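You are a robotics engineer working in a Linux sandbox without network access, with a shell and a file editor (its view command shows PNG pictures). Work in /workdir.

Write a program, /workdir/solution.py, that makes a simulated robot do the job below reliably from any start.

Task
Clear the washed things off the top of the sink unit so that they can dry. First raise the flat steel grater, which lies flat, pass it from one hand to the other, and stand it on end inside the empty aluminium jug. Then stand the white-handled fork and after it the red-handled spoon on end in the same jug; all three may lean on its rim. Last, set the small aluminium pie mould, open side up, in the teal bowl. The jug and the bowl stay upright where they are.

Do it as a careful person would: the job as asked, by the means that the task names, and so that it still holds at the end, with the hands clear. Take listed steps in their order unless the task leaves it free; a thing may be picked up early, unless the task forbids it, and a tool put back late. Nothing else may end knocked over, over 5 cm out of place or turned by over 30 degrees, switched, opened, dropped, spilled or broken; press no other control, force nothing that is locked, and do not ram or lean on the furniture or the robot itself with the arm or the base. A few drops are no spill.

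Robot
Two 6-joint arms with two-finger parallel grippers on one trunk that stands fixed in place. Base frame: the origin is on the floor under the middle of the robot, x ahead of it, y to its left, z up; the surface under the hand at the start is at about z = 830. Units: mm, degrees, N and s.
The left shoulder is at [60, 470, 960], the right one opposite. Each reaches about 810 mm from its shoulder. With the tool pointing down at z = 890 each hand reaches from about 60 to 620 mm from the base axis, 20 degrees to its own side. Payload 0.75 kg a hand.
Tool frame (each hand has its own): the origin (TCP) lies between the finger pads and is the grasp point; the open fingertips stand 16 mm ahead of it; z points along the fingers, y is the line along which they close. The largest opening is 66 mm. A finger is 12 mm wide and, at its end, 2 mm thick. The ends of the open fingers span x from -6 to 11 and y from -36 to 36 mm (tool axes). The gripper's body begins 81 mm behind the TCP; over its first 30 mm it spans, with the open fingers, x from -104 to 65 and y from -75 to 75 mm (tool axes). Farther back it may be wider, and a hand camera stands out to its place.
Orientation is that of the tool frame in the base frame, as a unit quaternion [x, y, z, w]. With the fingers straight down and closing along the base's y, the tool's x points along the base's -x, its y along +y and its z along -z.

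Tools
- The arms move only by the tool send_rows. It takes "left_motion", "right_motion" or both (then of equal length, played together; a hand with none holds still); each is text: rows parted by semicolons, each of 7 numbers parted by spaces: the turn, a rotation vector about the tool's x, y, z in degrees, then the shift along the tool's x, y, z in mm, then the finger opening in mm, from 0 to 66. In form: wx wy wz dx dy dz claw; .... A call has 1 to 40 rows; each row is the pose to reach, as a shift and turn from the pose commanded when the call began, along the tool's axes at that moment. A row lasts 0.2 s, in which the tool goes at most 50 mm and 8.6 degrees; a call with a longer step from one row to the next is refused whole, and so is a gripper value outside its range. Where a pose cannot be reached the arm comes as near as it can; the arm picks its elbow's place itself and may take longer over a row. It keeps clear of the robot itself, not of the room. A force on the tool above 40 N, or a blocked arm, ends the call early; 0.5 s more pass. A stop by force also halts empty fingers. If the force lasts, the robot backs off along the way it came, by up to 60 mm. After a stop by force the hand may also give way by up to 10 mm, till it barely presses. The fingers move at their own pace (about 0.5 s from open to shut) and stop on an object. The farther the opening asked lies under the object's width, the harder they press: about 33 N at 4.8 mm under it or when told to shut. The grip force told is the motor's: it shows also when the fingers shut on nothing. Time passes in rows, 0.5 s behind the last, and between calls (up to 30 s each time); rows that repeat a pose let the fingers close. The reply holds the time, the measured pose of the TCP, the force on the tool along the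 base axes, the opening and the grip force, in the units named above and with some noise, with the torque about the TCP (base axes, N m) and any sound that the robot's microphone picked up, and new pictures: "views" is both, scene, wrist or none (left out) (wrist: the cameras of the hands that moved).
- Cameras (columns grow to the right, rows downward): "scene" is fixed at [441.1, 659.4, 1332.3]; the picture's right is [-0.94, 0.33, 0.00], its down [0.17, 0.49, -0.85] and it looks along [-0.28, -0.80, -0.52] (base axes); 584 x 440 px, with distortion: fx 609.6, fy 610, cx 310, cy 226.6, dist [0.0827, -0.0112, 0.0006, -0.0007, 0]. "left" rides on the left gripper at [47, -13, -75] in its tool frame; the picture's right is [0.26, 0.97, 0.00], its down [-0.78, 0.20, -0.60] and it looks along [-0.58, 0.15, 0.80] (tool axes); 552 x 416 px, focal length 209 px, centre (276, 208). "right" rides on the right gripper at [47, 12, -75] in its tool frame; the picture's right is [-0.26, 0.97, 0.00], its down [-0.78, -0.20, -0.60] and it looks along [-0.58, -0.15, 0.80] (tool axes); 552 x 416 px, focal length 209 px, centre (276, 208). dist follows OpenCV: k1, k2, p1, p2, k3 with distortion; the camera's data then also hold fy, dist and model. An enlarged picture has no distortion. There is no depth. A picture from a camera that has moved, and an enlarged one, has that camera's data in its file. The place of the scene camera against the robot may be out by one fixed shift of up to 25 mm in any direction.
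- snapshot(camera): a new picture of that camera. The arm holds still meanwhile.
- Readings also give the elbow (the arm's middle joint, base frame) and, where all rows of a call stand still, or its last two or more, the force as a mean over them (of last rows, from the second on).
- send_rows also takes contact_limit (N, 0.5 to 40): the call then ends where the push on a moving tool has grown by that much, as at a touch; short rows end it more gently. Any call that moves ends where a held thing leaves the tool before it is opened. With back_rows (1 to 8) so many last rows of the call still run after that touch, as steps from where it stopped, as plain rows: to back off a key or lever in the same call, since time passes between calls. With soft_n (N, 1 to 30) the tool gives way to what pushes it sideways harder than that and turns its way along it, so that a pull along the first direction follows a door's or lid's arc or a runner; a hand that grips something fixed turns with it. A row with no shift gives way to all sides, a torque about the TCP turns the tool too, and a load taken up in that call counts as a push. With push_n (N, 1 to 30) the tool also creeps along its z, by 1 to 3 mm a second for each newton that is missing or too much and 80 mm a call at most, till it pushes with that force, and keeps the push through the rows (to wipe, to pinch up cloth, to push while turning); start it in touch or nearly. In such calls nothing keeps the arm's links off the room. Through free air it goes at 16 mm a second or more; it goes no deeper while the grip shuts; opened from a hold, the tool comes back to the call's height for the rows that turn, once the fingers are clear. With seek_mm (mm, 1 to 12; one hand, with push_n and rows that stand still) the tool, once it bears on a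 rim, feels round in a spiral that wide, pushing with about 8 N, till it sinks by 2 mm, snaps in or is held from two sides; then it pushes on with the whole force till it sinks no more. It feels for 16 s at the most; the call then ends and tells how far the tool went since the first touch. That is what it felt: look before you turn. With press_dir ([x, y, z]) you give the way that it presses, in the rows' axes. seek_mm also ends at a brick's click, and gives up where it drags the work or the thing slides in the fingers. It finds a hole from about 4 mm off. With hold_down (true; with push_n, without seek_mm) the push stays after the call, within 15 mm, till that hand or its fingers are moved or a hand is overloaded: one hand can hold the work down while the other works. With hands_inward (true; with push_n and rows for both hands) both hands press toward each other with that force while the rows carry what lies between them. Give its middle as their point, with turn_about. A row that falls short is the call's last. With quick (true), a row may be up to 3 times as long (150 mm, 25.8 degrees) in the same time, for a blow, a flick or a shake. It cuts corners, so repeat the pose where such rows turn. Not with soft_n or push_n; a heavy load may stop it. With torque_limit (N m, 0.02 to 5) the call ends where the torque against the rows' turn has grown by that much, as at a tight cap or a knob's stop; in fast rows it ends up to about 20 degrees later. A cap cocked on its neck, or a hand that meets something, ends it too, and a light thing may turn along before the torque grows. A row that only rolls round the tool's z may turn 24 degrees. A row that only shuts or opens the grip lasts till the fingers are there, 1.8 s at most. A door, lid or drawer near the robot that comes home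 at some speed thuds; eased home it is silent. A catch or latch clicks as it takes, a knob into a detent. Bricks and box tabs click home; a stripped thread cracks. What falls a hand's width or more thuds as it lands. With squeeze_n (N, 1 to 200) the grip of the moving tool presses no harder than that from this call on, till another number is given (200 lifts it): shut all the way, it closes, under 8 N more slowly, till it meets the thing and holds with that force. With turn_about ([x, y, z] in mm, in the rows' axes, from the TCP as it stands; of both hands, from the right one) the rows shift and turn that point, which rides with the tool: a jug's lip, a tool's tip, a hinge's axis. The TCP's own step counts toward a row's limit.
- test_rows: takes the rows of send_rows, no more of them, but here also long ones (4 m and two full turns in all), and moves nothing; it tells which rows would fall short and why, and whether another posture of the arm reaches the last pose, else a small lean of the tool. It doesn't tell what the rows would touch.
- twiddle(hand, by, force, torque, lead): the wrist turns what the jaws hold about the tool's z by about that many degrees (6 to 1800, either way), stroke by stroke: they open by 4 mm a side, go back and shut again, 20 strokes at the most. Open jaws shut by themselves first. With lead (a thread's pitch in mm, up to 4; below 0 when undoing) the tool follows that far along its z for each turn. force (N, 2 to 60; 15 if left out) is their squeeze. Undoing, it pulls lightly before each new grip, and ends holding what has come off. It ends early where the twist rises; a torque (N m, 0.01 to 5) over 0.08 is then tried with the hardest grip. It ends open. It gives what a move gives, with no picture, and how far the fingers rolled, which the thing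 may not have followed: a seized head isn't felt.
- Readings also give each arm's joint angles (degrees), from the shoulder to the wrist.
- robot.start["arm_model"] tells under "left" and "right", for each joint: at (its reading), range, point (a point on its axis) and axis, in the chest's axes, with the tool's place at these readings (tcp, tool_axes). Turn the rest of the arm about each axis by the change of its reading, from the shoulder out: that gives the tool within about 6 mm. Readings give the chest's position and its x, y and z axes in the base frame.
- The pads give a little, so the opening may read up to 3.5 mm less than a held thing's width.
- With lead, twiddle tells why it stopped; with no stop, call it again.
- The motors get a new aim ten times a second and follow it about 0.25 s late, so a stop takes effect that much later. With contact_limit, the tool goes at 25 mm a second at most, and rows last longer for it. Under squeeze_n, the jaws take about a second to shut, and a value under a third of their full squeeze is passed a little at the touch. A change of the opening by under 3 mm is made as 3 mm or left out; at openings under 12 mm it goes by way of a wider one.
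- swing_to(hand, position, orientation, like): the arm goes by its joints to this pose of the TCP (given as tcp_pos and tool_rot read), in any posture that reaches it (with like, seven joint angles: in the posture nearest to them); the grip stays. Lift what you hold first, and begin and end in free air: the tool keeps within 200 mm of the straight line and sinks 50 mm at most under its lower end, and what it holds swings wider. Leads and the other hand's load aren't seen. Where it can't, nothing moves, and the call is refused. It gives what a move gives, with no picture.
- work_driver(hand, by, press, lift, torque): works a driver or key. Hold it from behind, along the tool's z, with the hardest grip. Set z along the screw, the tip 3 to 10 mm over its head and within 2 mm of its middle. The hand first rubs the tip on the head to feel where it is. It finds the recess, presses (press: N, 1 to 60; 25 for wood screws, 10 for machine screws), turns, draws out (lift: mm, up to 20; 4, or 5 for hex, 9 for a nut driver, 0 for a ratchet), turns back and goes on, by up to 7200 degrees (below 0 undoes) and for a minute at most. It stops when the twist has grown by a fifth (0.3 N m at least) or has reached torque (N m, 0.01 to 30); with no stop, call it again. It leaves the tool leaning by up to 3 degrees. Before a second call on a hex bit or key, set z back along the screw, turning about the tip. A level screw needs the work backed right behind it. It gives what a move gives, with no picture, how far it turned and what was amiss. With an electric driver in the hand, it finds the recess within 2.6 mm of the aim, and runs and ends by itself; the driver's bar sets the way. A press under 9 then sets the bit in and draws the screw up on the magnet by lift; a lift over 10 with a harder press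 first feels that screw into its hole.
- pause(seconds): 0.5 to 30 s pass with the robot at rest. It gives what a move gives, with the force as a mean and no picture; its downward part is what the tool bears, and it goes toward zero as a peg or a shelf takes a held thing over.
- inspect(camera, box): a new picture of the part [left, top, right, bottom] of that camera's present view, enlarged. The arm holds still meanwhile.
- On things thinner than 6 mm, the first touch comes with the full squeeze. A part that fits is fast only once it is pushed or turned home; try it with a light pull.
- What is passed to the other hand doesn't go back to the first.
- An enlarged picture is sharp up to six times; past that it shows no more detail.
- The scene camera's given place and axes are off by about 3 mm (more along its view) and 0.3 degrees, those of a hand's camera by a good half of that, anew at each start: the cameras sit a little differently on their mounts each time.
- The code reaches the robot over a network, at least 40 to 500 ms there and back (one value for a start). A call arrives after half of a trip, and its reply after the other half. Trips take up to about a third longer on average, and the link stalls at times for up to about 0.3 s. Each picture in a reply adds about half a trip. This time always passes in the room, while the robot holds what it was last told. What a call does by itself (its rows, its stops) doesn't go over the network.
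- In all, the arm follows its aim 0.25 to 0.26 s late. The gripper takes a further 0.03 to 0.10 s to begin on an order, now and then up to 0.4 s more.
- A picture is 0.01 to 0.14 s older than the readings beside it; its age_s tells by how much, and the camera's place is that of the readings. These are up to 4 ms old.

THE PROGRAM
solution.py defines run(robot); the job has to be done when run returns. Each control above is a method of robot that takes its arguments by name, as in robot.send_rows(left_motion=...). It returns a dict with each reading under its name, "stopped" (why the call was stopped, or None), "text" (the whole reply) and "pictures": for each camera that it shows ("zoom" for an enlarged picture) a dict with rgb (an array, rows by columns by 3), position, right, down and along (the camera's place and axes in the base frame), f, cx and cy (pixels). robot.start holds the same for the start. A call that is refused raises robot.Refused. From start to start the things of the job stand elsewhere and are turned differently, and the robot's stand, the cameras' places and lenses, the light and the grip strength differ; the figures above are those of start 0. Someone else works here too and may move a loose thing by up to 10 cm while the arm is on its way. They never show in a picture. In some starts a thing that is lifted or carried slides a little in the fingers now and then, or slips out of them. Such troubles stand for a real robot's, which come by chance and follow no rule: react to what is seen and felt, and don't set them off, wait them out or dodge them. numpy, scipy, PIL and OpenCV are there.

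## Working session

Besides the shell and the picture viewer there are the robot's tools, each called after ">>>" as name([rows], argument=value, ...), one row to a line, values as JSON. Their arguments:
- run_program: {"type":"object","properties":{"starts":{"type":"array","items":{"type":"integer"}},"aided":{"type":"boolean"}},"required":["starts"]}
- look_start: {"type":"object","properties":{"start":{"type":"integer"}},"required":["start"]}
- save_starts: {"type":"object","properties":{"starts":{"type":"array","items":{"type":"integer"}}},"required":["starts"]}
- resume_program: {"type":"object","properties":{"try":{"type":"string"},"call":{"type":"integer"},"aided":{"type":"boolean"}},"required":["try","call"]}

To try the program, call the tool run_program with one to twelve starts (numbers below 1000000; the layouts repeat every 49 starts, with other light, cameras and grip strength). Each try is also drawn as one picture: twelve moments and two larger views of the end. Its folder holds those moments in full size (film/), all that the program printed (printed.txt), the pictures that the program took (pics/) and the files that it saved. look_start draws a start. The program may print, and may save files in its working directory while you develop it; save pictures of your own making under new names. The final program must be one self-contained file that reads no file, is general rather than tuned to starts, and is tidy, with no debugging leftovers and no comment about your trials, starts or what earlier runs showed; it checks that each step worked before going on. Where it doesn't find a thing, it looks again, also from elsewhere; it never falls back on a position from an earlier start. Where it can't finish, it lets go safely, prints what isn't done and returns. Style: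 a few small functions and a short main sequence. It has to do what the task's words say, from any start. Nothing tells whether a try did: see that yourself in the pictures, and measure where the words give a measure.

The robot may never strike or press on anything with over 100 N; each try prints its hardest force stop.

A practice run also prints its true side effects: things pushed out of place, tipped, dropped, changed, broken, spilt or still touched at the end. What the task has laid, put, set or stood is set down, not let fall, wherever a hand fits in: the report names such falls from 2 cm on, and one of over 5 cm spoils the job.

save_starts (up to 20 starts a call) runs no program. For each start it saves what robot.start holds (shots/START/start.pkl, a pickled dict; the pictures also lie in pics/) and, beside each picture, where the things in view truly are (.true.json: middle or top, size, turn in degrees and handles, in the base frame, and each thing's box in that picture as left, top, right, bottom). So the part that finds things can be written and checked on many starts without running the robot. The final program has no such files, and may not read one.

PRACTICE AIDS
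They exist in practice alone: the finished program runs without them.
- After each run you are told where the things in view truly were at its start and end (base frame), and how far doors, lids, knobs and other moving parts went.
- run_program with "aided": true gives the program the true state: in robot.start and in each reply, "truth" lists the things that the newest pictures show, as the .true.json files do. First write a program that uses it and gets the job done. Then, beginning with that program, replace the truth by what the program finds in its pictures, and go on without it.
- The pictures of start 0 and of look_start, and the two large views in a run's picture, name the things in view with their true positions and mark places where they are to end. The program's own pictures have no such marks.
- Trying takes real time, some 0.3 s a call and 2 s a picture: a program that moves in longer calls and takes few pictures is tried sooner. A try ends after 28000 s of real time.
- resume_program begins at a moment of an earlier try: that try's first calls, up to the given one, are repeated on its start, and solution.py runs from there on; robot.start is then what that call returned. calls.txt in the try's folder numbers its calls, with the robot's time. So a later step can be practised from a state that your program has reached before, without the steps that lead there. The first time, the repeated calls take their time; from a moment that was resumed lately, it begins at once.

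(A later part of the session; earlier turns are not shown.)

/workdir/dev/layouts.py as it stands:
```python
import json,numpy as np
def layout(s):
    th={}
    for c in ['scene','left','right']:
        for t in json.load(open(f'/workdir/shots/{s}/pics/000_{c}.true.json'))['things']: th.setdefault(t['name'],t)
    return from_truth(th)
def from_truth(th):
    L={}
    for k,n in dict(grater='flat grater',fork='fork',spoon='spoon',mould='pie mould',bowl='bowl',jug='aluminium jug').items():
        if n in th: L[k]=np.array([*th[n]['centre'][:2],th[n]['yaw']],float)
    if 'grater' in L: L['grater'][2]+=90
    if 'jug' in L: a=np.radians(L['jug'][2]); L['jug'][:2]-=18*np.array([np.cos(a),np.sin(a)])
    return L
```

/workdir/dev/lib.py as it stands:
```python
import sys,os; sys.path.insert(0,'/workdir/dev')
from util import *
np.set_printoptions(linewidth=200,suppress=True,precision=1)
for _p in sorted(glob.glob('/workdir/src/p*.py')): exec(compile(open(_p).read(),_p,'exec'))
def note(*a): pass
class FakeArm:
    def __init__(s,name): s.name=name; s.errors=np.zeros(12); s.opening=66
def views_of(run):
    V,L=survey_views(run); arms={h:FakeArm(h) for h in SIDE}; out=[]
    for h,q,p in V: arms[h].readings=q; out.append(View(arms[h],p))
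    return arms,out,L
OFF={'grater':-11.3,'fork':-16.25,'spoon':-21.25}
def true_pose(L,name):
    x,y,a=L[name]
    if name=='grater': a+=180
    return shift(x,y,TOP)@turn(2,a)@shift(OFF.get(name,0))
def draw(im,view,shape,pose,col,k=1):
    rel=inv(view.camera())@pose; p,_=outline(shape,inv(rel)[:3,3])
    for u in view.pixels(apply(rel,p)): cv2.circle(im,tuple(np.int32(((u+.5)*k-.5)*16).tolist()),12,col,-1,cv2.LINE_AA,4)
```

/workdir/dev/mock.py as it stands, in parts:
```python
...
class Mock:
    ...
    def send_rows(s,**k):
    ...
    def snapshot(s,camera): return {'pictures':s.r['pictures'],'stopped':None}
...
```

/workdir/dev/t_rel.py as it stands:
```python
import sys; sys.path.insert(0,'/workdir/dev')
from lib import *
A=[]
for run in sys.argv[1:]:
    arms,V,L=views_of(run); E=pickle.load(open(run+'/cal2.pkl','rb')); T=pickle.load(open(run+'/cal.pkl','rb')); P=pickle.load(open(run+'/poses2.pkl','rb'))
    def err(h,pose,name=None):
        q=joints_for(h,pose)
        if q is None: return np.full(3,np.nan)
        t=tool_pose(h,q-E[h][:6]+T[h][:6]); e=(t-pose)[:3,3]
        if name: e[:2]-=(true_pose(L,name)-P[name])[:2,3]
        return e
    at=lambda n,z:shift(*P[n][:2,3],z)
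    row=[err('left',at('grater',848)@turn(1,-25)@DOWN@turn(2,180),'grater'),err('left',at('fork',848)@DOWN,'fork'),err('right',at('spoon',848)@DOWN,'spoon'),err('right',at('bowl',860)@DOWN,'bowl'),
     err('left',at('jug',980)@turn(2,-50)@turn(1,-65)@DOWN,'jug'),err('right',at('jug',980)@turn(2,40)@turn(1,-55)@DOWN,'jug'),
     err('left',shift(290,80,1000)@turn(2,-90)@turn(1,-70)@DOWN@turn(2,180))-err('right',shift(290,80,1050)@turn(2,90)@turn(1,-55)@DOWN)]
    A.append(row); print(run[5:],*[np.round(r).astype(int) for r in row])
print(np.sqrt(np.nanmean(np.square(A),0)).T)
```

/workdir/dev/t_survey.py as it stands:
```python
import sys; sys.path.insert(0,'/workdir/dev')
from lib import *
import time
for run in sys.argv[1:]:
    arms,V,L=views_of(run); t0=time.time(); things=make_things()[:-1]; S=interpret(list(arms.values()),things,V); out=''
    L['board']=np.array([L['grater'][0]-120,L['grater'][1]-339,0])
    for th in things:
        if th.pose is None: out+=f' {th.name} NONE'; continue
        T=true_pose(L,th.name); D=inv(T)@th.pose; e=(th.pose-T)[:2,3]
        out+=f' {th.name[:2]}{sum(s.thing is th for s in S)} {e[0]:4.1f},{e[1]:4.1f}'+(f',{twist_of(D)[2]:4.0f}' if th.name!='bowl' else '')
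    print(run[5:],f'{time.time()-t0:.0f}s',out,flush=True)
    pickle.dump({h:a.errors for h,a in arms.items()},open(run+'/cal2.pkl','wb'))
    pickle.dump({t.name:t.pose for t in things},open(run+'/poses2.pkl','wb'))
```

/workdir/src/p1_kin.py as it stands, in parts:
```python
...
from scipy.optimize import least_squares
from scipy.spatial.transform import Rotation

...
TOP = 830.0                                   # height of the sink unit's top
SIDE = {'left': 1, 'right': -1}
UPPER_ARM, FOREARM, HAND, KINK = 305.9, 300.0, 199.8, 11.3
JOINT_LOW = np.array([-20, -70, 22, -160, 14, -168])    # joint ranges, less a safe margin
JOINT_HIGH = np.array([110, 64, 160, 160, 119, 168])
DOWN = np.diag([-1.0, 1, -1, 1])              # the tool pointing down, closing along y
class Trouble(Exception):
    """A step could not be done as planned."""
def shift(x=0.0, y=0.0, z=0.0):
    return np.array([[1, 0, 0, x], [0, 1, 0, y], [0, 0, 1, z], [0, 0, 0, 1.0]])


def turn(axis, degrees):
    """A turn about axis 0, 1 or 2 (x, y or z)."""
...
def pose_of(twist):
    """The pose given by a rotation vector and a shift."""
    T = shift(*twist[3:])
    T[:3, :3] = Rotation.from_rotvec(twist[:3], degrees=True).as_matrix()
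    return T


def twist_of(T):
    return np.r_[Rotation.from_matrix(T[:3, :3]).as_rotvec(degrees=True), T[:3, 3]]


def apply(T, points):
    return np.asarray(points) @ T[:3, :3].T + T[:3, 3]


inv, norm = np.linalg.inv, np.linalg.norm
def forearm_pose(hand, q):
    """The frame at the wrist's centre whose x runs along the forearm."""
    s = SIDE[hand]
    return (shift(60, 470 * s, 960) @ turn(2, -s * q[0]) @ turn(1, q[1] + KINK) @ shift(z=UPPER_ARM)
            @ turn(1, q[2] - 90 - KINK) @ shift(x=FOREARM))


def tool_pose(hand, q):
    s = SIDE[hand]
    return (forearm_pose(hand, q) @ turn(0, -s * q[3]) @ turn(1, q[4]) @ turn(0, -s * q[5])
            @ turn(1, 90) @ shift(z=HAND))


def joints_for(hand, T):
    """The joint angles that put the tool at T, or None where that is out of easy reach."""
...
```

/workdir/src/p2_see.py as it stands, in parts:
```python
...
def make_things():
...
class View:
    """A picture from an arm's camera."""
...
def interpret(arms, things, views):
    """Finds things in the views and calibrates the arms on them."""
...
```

```bash
cd /workdir
cat > src/p3_arm.py <<'E'


# ---------------------------------------------------------------- one arm

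STICK = np.array([0.13, 0.68, 0.3, 0.1, 0.1, 0.1])      # degrees by which friction holds a joint back
OPEN = 66


class Arm:
    """Moves one arm in true joint angles and makes up for the friction in its joints."""

    def __init__(self, robot, name):
        self.robot, self.name = robot, name
        self.errors = np.zeros(12)      # of the six joint readings and of the camera's mount
        self.lag = np.zeros(6)          # by how much the motors' aim leads the joints
        self.opening = OPEN
        self.held = self.hold = None    # the thing in the hand and its pose in the tool's axes
        self.read(robot.start)

    def read(self, reply):
        self.readings = np.delete(reply[self.name + '_joint angles'], 2)
        self.gap = reply[self.name + '_finger_gap']

    @property
    def q(self):
        return self.readings + self.errors[:6]

    @property
    def pose(self):
        return tool_pose(self.name, self.q)

    def look(self):
        return View(self, self.robot.snapshot(camera=self.name)['pictures'][self.name])

    def grips(self, thing):
        return abs(self.gap + 1.5 - thing.width) < 4 + thing.width / 12

    def follow(self, path, **options):
        """Runs through a list of joint angles; raises Trouble where the move is stopped or the load is lost."""
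        for first in range(0, len(path), 40):
            last, rows = self.q, []
            origin = inv(tool_pose(self.name, self.readings + self.lag))
            for q in path[first:first + 40]:
                self.lag = np.where(abs(q - last) > 0.04, STICK * np.sign(q - last), self.lag)
                twist = twist_of(origin @ tool_pose(self.name, q - self.errors[:6] + self.lag))
                rows.append(' '.join(f'{v:.2f}' for v in (*twist, self.opening)))
                last = q
            reply = self.robot.send_rows(**{self.name + '_motion': ';'.join(rows)}, **options)
            self.read(reply)
            if self.held:
                self.held.pose = self.pose @ self.hold
            if reply['stopped'] or self.held and not self.grips(self.held):
                raise Trouble(f'{self.name} arm: {reply["stopped"] or "its load slipped"}')

    def sweep(self, joints_at, pace):
        """Eases along the way joints_at(0 to 1); pace 1 is the fastest."""
        poses = [tool_pose(self.name, joints_at(t)) for t in np.linspace(0, 1, 25)]
        steps = np.array([twist_of(inv(a) @ b) for a, b in zip(poses, poses[1:])])
        rows = 24 * max(norm(steps[:, :3], axis=1).max() / 5.6, norm(steps[:, 3:], axis=1).max() / 30)
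        t = np.linspace(0, 1, int(1.25 * rows / pace) + 4)
        way = np.cumsum(np.minimum(1, 5 * np.minimum(t, 1 - t)))[1:]
        self.follow([joints_at(t) for t in way / way[-1]])

    def swing(self, goal):
        """Turns all joints evenly to the goal angles."""
        start = self.q
        self.sweep(lambda t: start + t * (goal - start), 0.8 if self.held else 1)

    def slide(self, goal, pace=0.4):
        """Moves the tool in a straight line to the goal pose."""
        start = self.pose
        twist = twist_of(inv(start) @ goal)
        way = [joints_for(self.name, start @ pose_of(t * twist)) for t in np.linspace(0, 1, 21)]
        if min(map(joint_margin, way)) < -8 or abs(np.diff(way, axis=0)).max() > 12:
            raise Trouble(f'the {self.name} arm cannot move straight there')
        self.sweep(lambda t: joints_for(self.name, start @ pose_of(t * twist)), pace)

    def settle(self, goal, within=1.5):
        """Corrects what the soft joints have left between the tool and the goal pose."""
        for share in (0.9, 0.6):
            if norm(self.pose[:3, 3] - goal[:3, 3]) > within:
                self.follow([self.q + share * t * (joints_for(self.name, goal) - self.q) for t in (0.5, 1, 1)])

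    def grip(self, opening, squeeze=200):
        """Sets the fingers and waits till they have got there."""
        self.opening = opening
        self.follow([self.q] * 5, squeeze_n=squeeze)
E
cat > src/p4_plan.py <<'E'


# ---------------------------------------------------------------- keeping clear
# Balls are rows of x, y, z and radius. Blocks are upright boxes with round corners:
# rows of their middle's x and y, half length, half width, corner radius, bottom and top.

FINGER = np.array([[-3, 1, 13, 3], [8, 1, 13, 3], [-7, 4, -3, 6], [11, 4, -3, 6], [-12, 8, -21, 9],
                   [15, 8, -21, 9], [-16, 12, -41, 13], [17, 12, -41, 13], [0, 12, -64, 20]])
GRIPPER = np.array([[x, y, -88, 13] for x in (-13, 13) for y in range(-63, 64, 21)]
                   + [[-82, 0, -105, 28], [-45, 0, -110, 22], [50, -8, -84, 20], [50, 8, -84, 20],
                      [0, 0, -120, 30], [0, 0, -155, 36], [0, 0, -195, 40]])
TABLE = [0, 0, 2000, 2000, 0, 0, TOP]
UNKNOWN = [[600, 0, 400, 900, 0, 0, 950], [700, -350, 225, 450, 0, 0, 1300]]    # before the top has been seen
FIXTURES = np.array([[298, 276, 0, 0, 80, 0, 1075],         # from the white board: the kettle,
                     [255, 158, 0, 0, 30, 0, 1045],         # its handle
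                     [195, 256, 10, 0, 16, 0, 880],         # and its switch,
                     [112, -1, 0, 0, 44, 0, 861],           # the tub,
                     [232, -74, 0, 112, 42, 0, 981],        # the jars,
                     [289, -91, 92, 220, 20, 1080, 1260],   # the shelf
                     [302, -391, 145, 130, 20, 0, 1600],    # and the walls
                     [202, -509, 300, 180, 20, 0, 1600],
                     [592, 259, 180, 900, 20, 0, 1600]])
ROUND = {'jug': [[0, 49, 945], [68, 17, 935]], 'bowl': [[0, 64, 881]], 'mould': [[0, 31, 853]]}     # x, radius, top


def moved(T, balls):
    return np.c_[apply(T, balls[:, :3]), balls[:, 3]]


def bulk(thing):
    """Balls that fill a thing that can be carried, in its own axes."""
    if not thing.ends:
        return np.array([[x, y, 14, 18] for x in (-11, 11) for y in (-11, 11)])
    xs, wide = np.linspace(thing.ends[0] + 7, thing.ends[1] - 7, 14), thing.width / 2 - 6
    tail = thing.tail[:, 0]
    return np.array([[x, side * (wide if x < tail[:, 0].min() else tail[:, 1].max() - 6), 4, 7]
                     for x in xs for side in (-1, 1)])


def arm_balls(hand, q, opening):
    """The fingers, the gripper and the arm at these joint angles."""
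    finger, wrist = FINGER + [0, opening / 2, 0, 0], forearm_pose(hand, q)
    elbow, shoulder = apply(wrist, -FOREARM * X), np.array([60, 470 * SIDE[hand], 960])
    links = np.r_[np.linspace(wrist[:3, 3], elbow, 7)[1:], np.linspace(elbow, shoulder, 5)[1:]]
    return np.r_[moved(tool_pose(hand, q), np.r_[finger, finger * [1, -1, 1, 1], GRIPPER]), np.c_[links, [38] * 10]]


class Room:
    """What one arm has to keep clear of as things stand now, but for the things and arms to skip."""

    def __init__(self, scene, arm, skip=()):
        self.arm, other, board = arm, scene.other(arm), scene.board.pose
        blocks = [TABLE] + list(UNKNOWN if board is None else FIXTURES + np.r_[board[:2, 3], [0] * 5])
        balls = [np.zeros((1, 4))] + [arm_balls(other.name, other.q, other.gap)] * (other not in skip)
        for thing in scene.things:
            if thing.pose is None or thing in skip or thing is arm.held or thing is scene.board:
                continue
            if thing.ends:
                balls.append(moved(thing.pose, bulk(thing)))
            else:
                blocks += [[*apply(thing.pose, x * X)[:2], 0, 0, r, 0, top] for x, r, top in ROUND[thing.name]]
        self.blocks, self.balls = np.array(blocks, float), np.concatenate(balls)

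    def gaps(self, balls):
        """The gaps between each of these balls and each obstacle."""
        b = self.blocks
        flat = norm(np.maximum(abs(balls[:, None, :2] - b[:, :2]) - b[:, 2:4], 0), axis=2) - b[:, 4]
        tall = np.maximum(b[:, 5] - balls[:, 2:3], balls[:, 2:3] - b[:, 6])
        flat[:, 0] = -99
        to_blocks = np.where((flat > 0) & (tall > 0), np.hypot(flat, tall), np.maximum(flat, tall))
        return np.c_[to_blocks, cdist(balls[:, :3], self.balls[:, :3]) - self.balls[:, 3]] - balls[:, 3:]

    def cost(self, poses, opening=OPEN):
        """How awkward these tool poses are for being near obstacles or the joints' limits; inf if out of the question."""
        joints = [joints_for(self.arm.name, pose) for pose in poses]
        if min(map(joint_margin, joints)) < 0 or abs(np.diff(joints, axis=0)).max(initial=0) > 60:
            return np.inf
        total = 0
        for q in joints:
            gaps = self.gaps(arm_balls(self.arm.name, q, opening))
            gaps[:2 * len(FINGER), 0] += 20         # the fingertips may touch the top
            if gaps.min() < 0:
                return np.inf
            strain = np.r_[15 - np.minimum(q - JOINT_LOW, JOINT_HIGH - q), 48 - q[2]] / 8
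            total += np.sum(np.maximum(np.r_[strain, (22 - gaps.min(1)) / 12], 0) ** 2)
        return total

    def route(self, goal):
        """Joint angles through which the arm and its load get to the goal angles."""
        arm, start = self.arm, self.arm.q
        load = moved(arm.hold, bulk(arm.held)) if arm.held else np.zeros((0, 4))

        def gaps(q):
            return self.gaps(np.r_[arm_balls(arm.name, q, arm.gap), moved(tool_pose(arm.name, q), load)])

        def free(a, b):
            return all((gaps(q) > least).all() for q in np.linspace(a, b, int(norm((b - a) * SWAY) / 18) + 3))

        least = np.minimum(np.minimum(gaps(start), gaps(goal)), 28) - 3
        if free(start, goal):
            return [goal]
        random = np.random.default_rng(0)
        stops = (start + random.random((150, 1)) * (goal - start) + random.normal(size=(150, 6)) * [12, 12, 18, 25, 25, 30])
        stops = sorted(np.clip(stops, JOINT_LOW, JOINT_HIGH), key=lambda q: norm((q - start) * SWAY) + norm((q - goal) * SWAY))
        firsts, lasts = [], []
        for stop in stops:
            first, last = free(start, stop), free(stop, goal)
            if first and last:
                return [stop, goal]
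            firsts, lasts = firsts + [stop] * first, lasts + [stop] * last
        for first, last in itertools.product(firsts[:12], lasts[:12]):
            if free(first, last):
                return [first, last, goal]
        raise Trouble(f'the {arm.name} arm finds no free way')


SWAY = np.array([9, 9, 7, 5, 5, 3])     # mm that the hand or its load moves for a degree of each joint


def cheapest(options, what):
    """The best of pairs of a cost and an option."""
    cost, option = min(options, key=lambda pair: pair[0], default=(np.inf, None))
    note('cheapest', what, cost)    #dev
    if cost == np.inf:
        raise Trouble(f'there is no room to {what}')
    return option


# ---------------------------------------------------------------- choosing poses

HOVER = shift(z=-95)            # from a grasp to where the hand looks before it
LIFT = shift(z=50)
RISE = shift(z=138)             # from standing in the jug to hanging over it
SECTOR = {'grater': 0, 'fork': 130, 'spoon': -130}      # the side of the jug toward which each thing leans


def spread(thing):
    """The opening at which the fingers go round a thing."""
    return min(thing.width + 28, OPEN)


def grasp_at(x, tilt, roll, height=None):
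    """A tool pose in a thing's axes that closes along y; without a height the fingertips touch the top."""
    T = turn(1, tilt) @ DOWN @ turn(2, roll)
    return shift(x, 0, -1 - apply(T, [[-6, 0, 16], [11, 0, 16]])[:, 2].min() if height is None else height) @ T


def end_grasps(thing, height=None):
    """Grasps near an end of a long thing, by which it can be lowered to the bottom of the jug."""
    places = {'grater': [57], 'fork': [-52, -36, 64], 'spoon': [-42, -26]}[thing.name]
    return [grasp_at(x, np.sign(x) * tilt, roll, height) for x in places for tilt in (-10, 5, 20, 35) for roll in (0, 180)]


def stands(room, jug, thing, grasp):
    """Pairs of a cost and a pose in which a thing held by this grasp can be stood in the jug."""
    upper = int(grasp[0, 3] > 0)
    upright = turn(1, 90 - 180 * upper) @ shift(-thing.ends[1 - upper], 0, -4)
    for aside, facing in itertools.product(range(-40, 41, 20), (0, 180)):
        pose = (shift(*jug.pose[:2, 3], TOP + 4) @ turn(2, SECTOR[thing.name] + aside) @ shift(22 - thing.width / 5)
                @ turn(1, 6) @ turn(2, facing) @ upright)
        tool = pose @ grasp
        yield (aside / 25) ** 2 + room.cost([RISE @ tool, tool, tool @ shift(z=-60)], thing.width + 14), pose


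def grasp_cost(room, thing, grasp):
    tool = thing.pose @ grasp
    return room.cost([tool @ HOVER, tool, LIFT @ tool], spread(thing))


def plan_end_grasp(scene, arms, thing, height=None, face=np.eye(4)):
    """The arm and the grasp with which a long thing is best taken to the jug."""
    options = []
    for arm in arms:
        here, there = Room(scene, arm, [thing]), Room(scene, arm, [thing, scene.other(arm)])
        for grasp in (face @ grasp for grasp in end_grasps(thing, height)):
            cost = grasp_cost(here, thing, grasp)
            if cost < np.inf:
                options.append((cost + min(cost for cost, _ in stands(there, scene.jug, thing, grasp)), (arm, grasp)))
    return cheapest(options, f'take the {thing.name}')


FAR_FACE = shift(z=10) @ turn(0, 180)       # of the grater


def meetings(scene, giver, grasp):
    """Pairs of a cost and a pose in which the grater, held by this grasp, can be passed on."""
    taker, grater = scene.other(giver), scene.grater
    giving, taking = (Room(scene, arm, [grater, scene.other(arm)]) for arm in (giver, taker))
    for x, y, z, aside in itertools.product((20, 70), (250, 330, 400), (1000, 1050), (-40, -20, 0, 20, 40)):
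        pose = shift(*scene.board.pose[:2, 3] + [x, y], z) @ turn(2, aside - 90 * SIDE[giver.name]) @ turn(1, -90)
        cost = giving.cost([pose @ grasp, pose @ grasp @ HOVER])
        if cost < np.inf:
            takes = [pose @ FAR_FACE @ grasp_at(57, 35, roll, 5) for roll in (0, 180)]
            yield cost + (z - 1000) / 100 + min(taking.cost([take @ HOVER, take]) for take in takes), pose


def plan_middle_grasp(scene, arms, grater):
    """The arm and the grasp with which the grater is best raised and passed on."""
    options = []
    for arm in arms:
        room = Room(scene, arm, [grater])
        grasps = [grasp_at(*how) for how in itertools.product((-35, -15, 0, 12), (-15, 0, 15, 30), (0, 180))]
        costs = [grasp_cost(room, grater, grasp) + (max(grasp[0, 3], 0) / 8) ** 2 for grasp in grasps]
        for i in np.argsort(costs)[:6]:
            if costs[i] < np.inf:
                passing = min((cost for cost, _ in meetings(scene, arm, grasps[i])), default=np.inf)
                options.append((costs[i] + passing, (arm, grasps[i])))
    return cheapest(options, 'raise the grater')


def outlooks(scene, arm, target, tilt, distance, seen_from=()):
    """Pairs of a cost and a tool pose whose camera sees the target from about this tilt, and from a new side."""
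    room, q = Room(scene, arm), arm.q
    for aside, lean, spin, far in itertools.product(range(0, 360, 30), (-15, 0, 15), range(0, 360, 45), (1, 1.25)):
        eye = shift(*target) @ turn(2, aside) @ turn(1, tilt + lean) @ DOWN @ turn(2, spin) @ shift(z=-distance * far)
        pose = eye @ turn(1, 11) @ shift(-47, 0, 75)
        cost = room.cost([pose]) if pose[0, 3] > 150 else np.inf
        if cost < np.inf:
            line = np.c_[np.linspace(eye[:3, 3], target, 8)[:-2], np.linspace(0, 45, 6)]
            cost += np.maximum(-room.gaps(line).min(1), 0).sum() / 10 + (lean / 15) ** 2 + 3 * (far - 1)
            cost += sum(max(200 - norm(eye[:3, 3] - place), 0) / 20 for place in seen_from)
            yield cost + norm((joints_for(arm.name, pose) - q) * SWAY) / 400, (arm, pose)
E
sed -i 's/^from scipy.spatial.transform import Rotation$/from scipy.spatial.distance import cdist\nfrom scipy.spatial.transform import Rotation/' src/p1_kin.py
cat > dev/t_plan.py <<'E'
import sys; sys.path.insert(0,'/workdir/dev')
from lib import *
import time,types
from layouts import layout
import lib
PARK=np.array([20.,-25,105,0,100,20])
class A(FakeArm):
    def __init__(s,n): super().__init__(n); s.q=PARK.copy(); s.gap=66; s.held=s.hold=None
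class S:
    def __init__(s,L):
        s.arms=[A('left'),A('right')]; s.things=make_things(); L['board']=np.array([L['grater'][0]-120,L['grater'][1]-339,0])
        for t in s.things: t.pose=true_pose(L,t.name); setattr(s,t.name,t)
    def other(s,a): return s.arms[a is s.arms[0]]
last=[0]
def nt(*a):
    if a[0]=='cheapest': last[0]=a[2]
lib.note=nt
def desc(g): return f'x{g[0,3]:.0f} t{np.degrees(np.arcsin(-g[0,2])):.0f} r{int(g[1,1]*g[2,2]>0)}'
def mingap(sc,arm,pose,op,skip):
    g=Room(sc,arm,skip).gaps(arm_balls(arm.name,joints_for(arm.name,pose),op)); g[:18,0]+=30; return g.min()
def one(n,L):
    sc=S(L); out=f'{n}:'; t0=time.time()
    try:
        arm,g=plan_middle_grasp(sc,sc.arms[:1],sc.grater); out+=f' G {desc(g)} c{last[0]:.0f} gap{mingap(sc,arm,sc.grater.pose@g,66,[sc.grater]):.0f}'
        P=cheapest(meetings(sc,arm,g),'meet'); sc.grater.pose=P; arm.q=joints_for('left',P@g); arm.gap=48
        tk,g2=plan_end_grasp(sc,sc.arms[1:],sc.grater,5,FAR_FACE); out+=f' take {desc(inv(FAR_FACE)@g2)} c{last[0]:.0f} gap{mingap(sc,tk,P@g2,66,[sc.grater]):.0f}'; arm.q=PARK
        P=cheapest(stands(Room(sc,tk,[sc.grater]),sc.jug,sc.grater,g2),'stand'); out+=f' gap{mingap(sc,tk,P@g2,62,[sc.grater]):.0f}'; sc.grater.pose=P
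    except Trouble as e: out+=f' !!{e}'; sc.grater.pose=None; sc.arms[0].q=PARK
    for th in (sc.fork,sc.spoon):
        try:
            arm,g=plan_end_grasp(sc,sc.arms,th); out+=f' | {th.name[0].upper()} {arm.name[0]} {desc(g)} c{last[0]:.0f} gap{mingap(sc,arm,th.pose@g,40,[th]):.0f}'
            P=cheapest(stands(Room(sc,arm,[th]),sc.jug,th,g),'stand'); out+=f',{mingap(sc,arm,P@g,26,[th]):.0f}'; th.pose=P
        except Trouble as e: out+=f' !!{e}'; th.pose=None
    print(out,f'{time.time()-t0:.0f}s',flush=True)
if __name__=='__main__':
    for n in range(int(sys.argv[1]),int(sys.argv[2])):
        L=layout(n)
        if 'jug' not in L: L['jug']={5:np.array([336,-106,16.]),9:np.array([378,-88,-131.])}[n]
        if len(L)<6: print(n,'missing',L.keys()); continue
        one(n,L)
E
(OMP_NUM_THREADS=1 timeout 400 python3 dev/t_plan.py 0 20 > /tmp/o1 2>&1 &  OMP_NUM_THREADS=1 timeout 400 python3 dev/t_plan.py 20 39 >/tmp/o2 2>&1; wait); cat /tmp/o1 /tmp/o2 | tail -45
```

```text
0: G x-35 t15 r0 c3 gap6 take x57 t35 r1 c10 gap51 gap3 | F l x-52 t-20 r0 c1 gap30,36 | S r x-42 t-20 r0 c1 gap30,28 1s
1: G x0 t30 r1 c0 gap19 take x57 t35 r1 c12 gap16 gap3 | F l x-52 t10 r1 c1 gap29,22 | S r x-42 t-5 r0 c5 gap5,27 2s
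2: G x-15 t30 r1 c0 gap30 take x57 t35 r1 c10 gap25 gap3 | F l x-52 t-35 r0 c1 gap30,36 | S r x-42 t-35 r0 c1 gap30,15 2s
3: G x-15 t15 r0 c0 gap16 take x57 t35 r1 c10 gap36 gap3 | F l x-52 t-5 r0 c1 gap29,33 | S r x-42 t-20 r0 c1 gap20,28 2s
4: G x0 t30 r1 c0 gap28 take x57 t35 r1 c11 gap16 gap3 | F l x-52 t10 r1 c1 gap29,25 | S r x-42 t-35 r0 c20 gap1,29 2s
5: G x-35 t30 r0 c4 gap5 take x57 t35 r1 c10 gap34 gap3 | F l x-52 t-5 r0 c0 gap29,33 | S r x-42 t10 r0 c5 gap4,24 2s
6: G x-35 t15 r0 c1 gap13 take x57 t35 r1 c10 gap51 gap3 | F l x-52 t-35 r0 c1 gap30,36 !!there is no room to take the spoon 2s
7: G x0 t-0 r0 c1 gap12 take x57 t35 r1 c10 gap29 gap3 | F l x-52 t-20 r0 c1 gap30,36 | S r x-42 t-20 r1 c1 gap30,26 3s
8: G x-15 t30 r1 c0 gap30 take x57 t35 r1 c10 gap25 gap3 | F l x-36 t-20 r0 c1 gap30,21 | S r x-42 t10 r0 c19 gap1,24 3s
9: G x-15 t30 r1 c0 gap20 take x57 t35 r1 c10 gap25 gap3 | F l x-52 t-20 r0 c1 gap30,36 | S r x-42 t-35 r0 c4 gap2,29 2s
10: G x-35 t15 r0 c1 gap13 take x57 t35 r1 c10 gap51 gap3 | F l x-52 t-5 r1 c1 gap29,31 | S r x-42 t-20 r0 c1 gap30,28 3s
11: G x-35 t15 r0 c1 gap13 take x57 t35 r1 c10 gap51 gap3 | F l x-52 t-35 r0 c1 gap30,36 | S r x-42 t-20 r0 c1 gap19,28 4s
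12: G x0 t30 r0 c0 gap27 take x57 t35 r1 c11 gap16 gap3 | F l x-52 t-5 r1 c1 gap29,31 | S r x-42 t-35 r0 c7 gap5,15 3s
13: G x-15 t30 r1 c0 gap30 take x57 t35 r1 c10 gap25 gap3 | F l x-52 t-5 r0 c0 gap29,33 !!there is no room to take the spoon 2s
14: G x0 t30 r1 c0 gap19 take x57 t35 r1 c12 gap16 gap3 | F l x-52 t-35 r0 c1 gap30,36 | S r x-42 t-35 r0 c1 gap14,29 2s
15: G x0 t30 r1 c0 gap30 take x57 t35 r1 c11 gap16 gap3 | F l x-52 t-35 r0 c1 gap30,36 | S r x-42 t-35 r0 c1 gap17,29 2s
16: G x-15 t30 r1 c0 gap30 take x57 t35 r1 c11 gap25 gap3 | F l x-52 t-35 r0 c1 gap30,36 | S r x-42 t-20 r0 c5 gap9,28 3s
17: G x0 t30 r1 c0 gap21 take x57 t35 r1 c11 gap16 gap3 | F l x-52 t10 r1 c1 gap29,25 | S r x-42 t-20 r0 c1 gap30,28 2s
18: !!there is no room to raise the grater | F l x-52 t-35 r0 c1 gap30,36 | S r x-42 t10 r0 c4 gap10,22 1s
19: G x-35 t30 r0 c1 gap15 take x57 t35 r1 c10 gap34 gap3 | F l x-52 t-5 r0 c1 gap29,33 | S r x-26 t10 r1 c12 gap3,11 2s
20: G x0 t30 r0 c0 gap30 take x57 t35 r1 c12 gap16 gap3 | F l x-52 t-20 r0 c1 gap30,36 !!there is no room to take the spoon 3s
21: G x-15 t30 r0 c0 gap27 take x57 t35 r1 c10 gap24 gap3 | F l x-52 t-35 r1 c1 gap27,32 | S r x-42 t-35 r0 c1 gap27,15 2s
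22: G x-35 t15 r0 c3 gap8 take x57 t35 r1 c10 gap51 gap3 | F l x-52 t-5 r1 c1 gap29,31 | S r x-42 t-35 r0 c4 gap10,15 2s
23: G x0 t-0 r0 c0 gap18 take x57 t35 r1 c10 gap29 gap3 | F l x-52 t-35 r1 c1 gap27,32 | S r x-42 t-20 r1 c13 gap1,26 3s
24: G x-15 t30 r1 c0 gap30 take x57 t35 r1 c10 gap25 gap3 | F l x-52 t-5 r0 c0 gap29,30 | S r x-42 t-35 r0 c1 gap23,26 3s
25: G x-15 t15 r0 c0 gap23 take x57 t35 r1 c10 gap36 gap3 | F l x-52 t10 r1 c1 gap29,25 | S r x-42 t-35 r0 c1 gap23,15 3s
26: G x0 t30 r0 c0 gap30 take x57 t35 r1 c11 gap16 gap3 | F l x-52 t-20 r0 c1 gap30,36 | S r x-42 t-20 r1 c1 gap24,26 2s
27: G x-15 t15 r0 c0 gap22 take x57 t35 r1 c10 gap36 gap3 | F l x-52 t10 r1 c1 gap29,25 | S r x-42 t10 r0 c3 gap24,14 2s
28: G x-15 t15 r0 c0 gap21 take x57 t35 r1 c10 gap36 gap3 | F l x-52 t-20 r1 c1 gap30,33 | S r x-42 t10 r0 c4 gap10,14 2s
29: G x-15 t30 r0 c0 gap29 take x57 t35 r1 c10 gap24 gap3 | F l x-36 t-20 r0 c1 gap30,21 | S r x-42 t-35 r0 c1 gap25,15 2s
30: G x-35 t15 r0 c4 gap1 take x57 t35 r1 c11 gap51 gap3 | F l x-52 t-20 r0 c1 gap30,36 !!there is no room to take the spoon 1s
31: G x-15 t30 r1 c0 gap30 take x57 t35 r1 c10 gap25 gap3 | F l x-52 t10 r1 c1 gap29,25 | S r x-42 t-5 r0 c2 gap29,14 2s
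32: G x-35 t15 r0 c4 gap2 take x57 t35 r1 c11 gap51 gap3 | F l x-52 t10 r1 c2 gap29,25 | S r x-42 t-35 r1 c1 gap27,27 1s
33: G x-35 t15 r0 c1 gap13 take x57 t35 r1 c10 gap51 gap3 | F l x-52 t-20 r1 c1 gap30,33 | S r x-42 t-35 r0 c1 gap16,29 3s
34: G x0 t30 r0 c0 gap24 take x57 t35 r1 c11 gap16 gap3 | F l x-52 t-5 r0 c1 gap29,33 | S r x-42 t10 r0 c8 gap7,24 3s
35: G x0 t30 r1 c3 gap3 take x57 t35 r1 c11 gap16 gap3 | F l x-52 t-20 r0 c1 gap30,36 | S r x-42 t-20 r0 c1 gap24,28 3s
36: G x-35 t30 r0 c1 gap13 take x57 t35 r1 c10 gap34 gap3 | F l x-52 t-35 r0 c1 gap30,36 | S r x-26 t-5 r0 c8 gap3,12 3s
37: G x-15 t30 r1 c0 gap29 take x57 t35 r1 c10 gap25 gap3 | F l x-36 t-20 r0 c1 gap30,21 | S r x-42 t-35 r0 c3 gap12,26 3s
38: G x-15 t30 r1 c0 gap27 take x57 t35 r1 c10 gap25 gap3 | F l x-52 t-35 r0 c1 gap30,36 | S r x-42 t-35 r0 c1 gap17,15 3s
```

```bash
cd /workdir; ls; wc -l src/* dev/*; cat src/p1_kin.py
```

```text
dev
mont.py
pics
runs
shots
solution.py
src
start0
tools_list.py
v
   94 src/p1_kin.py
  239 src/p2_see.py
   87 src/p3_arm.py
  222 src/p4_plan.py
   40 dev/base.py
   73 dev/design.py
   18 dev/e1.py
   19 dev/e2.py
   20 dev/e3.py
   13 dev/e4.py
    2 dev/exp.sh
   23 dev/fitm.py
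   18 dev/fric.py
   25 dev/fric2.py
   53 dev/kin.py
   13 dev/layouts.py
   19 dev/lib.py
   15 dev/meas.py
    2 dev/mk.sh
   31 dev/mock.py
   24 dev/rec.py
  122 dev/sfm.py
   40 dev/t_plan.py
   17 dev/t_rel.py
   13 dev/t_survey.py
   30 dev/truecal.py
   46 dev/truecam.py
   29 dev/util.py
   10 dev/watchdog.py
 1357 total
"""Stands the grater, the fork and the spoon in the jug and sets the pie mould in the bowl.

The hand cameras first survey the top. As the things' shapes are known, the same pictures tell
how far each joint's reading is off, so all later poses are true ones. Units: mm and degrees.
"""
import itertools
from dataclasses import dataclass

import cv2
import numpy as np
from scipy import fft, ndimage
from scipy.optimize import least_squares
from scipy.spatial.distance import cdist
from scipy.spatial.transform import Rotation

# ---------------------------------------------------------------- geometry and kinematics

X, Y, Z = np.eye(3)
TOP = 830.0                                   # height of the sink unit's top
SIDE = {'left': 1, 'right': -1}
UPPER_ARM, FOREARM, HAND, KINK = 305.9, 300.0, 199.8, 11.3
JOINT_LOW = np.array([-20, -70, 22, -160, 14, -168])    # joint ranges, less a safe margin
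JOINT_HIGH = np.array([110, 64, 160, 160, 119, 168])
DOWN = np.diag([-1.0, 1, -1, 1])              # the tool pointing down, closing along y


class Trouble(Exception):
    """A step could not be done as planned."""


def shift(x=0.0, y=0.0, z=0.0):
    return np.array([[1, 0, 0, x], [0, 1, 0, y], [0, 0, 1, z], [0, 0, 0, 1.0]])


def turn(axis, degrees):
    """A turn about axis 0, 1 or 2 (x, y or z)."""
    c, s = np.cos(np.radians(degrees)), np.sin(np.radians(degrees))
    i, j = (axis + 1) % 3, (axis + 2) % 3
    T = np.eye(4)
    T[i, i], T[i, j], T[j, i], T[j, j] = c, -s, s, c
    return T


def pose_of(twist):
    """The pose given by a rotation vector and a shift."""
    T = shift(*twist[3:])
    T[:3, :3] = Rotation.from_rotvec(twist[:3], degrees=True).as_matrix()
    return T


def twist_of(T):
    return np.r_[Rotation.from_matrix(T[:3, :3]).as_rotvec(degrees=True), T[:3, 3]]


def apply(T, points):
    return np.asarray(points) @ T[:3, :3].T + T[:3, 3]


inv, norm = np.linalg.inv, np.linalg.norm


def forearm_pose(hand, q):
    """The frame at the wrist's centre whose x runs along the forearm."""
    s = SIDE[hand]
    return (shift(60, 470 * s, 960) @ turn(2, -s * q[0]) @ turn(1, q[1] + KINK) @ shift(z=UPPER_ARM)
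            @ turn(1, q[2] - 90 - KINK) @ shift(x=FOREARM))


def tool_pose(hand, q):
    s = SIDE[hand]
    return (forearm_pose(hand, q) @ turn(0, -s * q[3]) @ turn(1, q[4]) @ turn(0, -s * q[5])
            @ turn(1, 90) @ shift(z=HAND))


def joints_for(hand, T):
    """The joint angles that put the tool at T, or None where that is out of easy reach."""
    s = SIDE[hand]
    v = T[:3, 3] - HAND * T[:3, 2] - [60, 470 * s, 960]
    d = norm(v)
    if not 100 < d < UPPER_ARM + FOREARM - 1:
        return None
    heading, rise = np.degrees([np.arctan2(v[1], v[0]), np.arcsin(v[2] / d)])
    lift, droop = np.degrees(np.arccos([(UPPER_ARM**2 + d * d - FOREARM**2) / (2 * UPPER_ARM * d),
                                        (FOREARM**2 + d * d - UPPER_ARM**2) / (2 * FOREARM * d)]))
    shoulder = 90 - rise - lift - KINK
    M = turn(1, rise - droop) @ turn(2, -heading) @ T @ turn(1, -90)
    roll, pitch, spin = np.degrees([np.arctan2(M[1, 0], -M[2, 0]), np.arccos(np.clip(M[0, 0], -1, 1)),
                                    np.arctan2(M[0, 1], M[0, 2])])
    return np.array([-s * heading, shoulder, droop - rise + 90 - shoulder, -s * roll, pitch, -s * spin])


def joint_margin(q):
    """How many degrees the joints stay inside their ranges."""
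    return -99.0 if q is None else min((q - JOINT_LOW).min(), (JOINT_HIGH - q).min())
```

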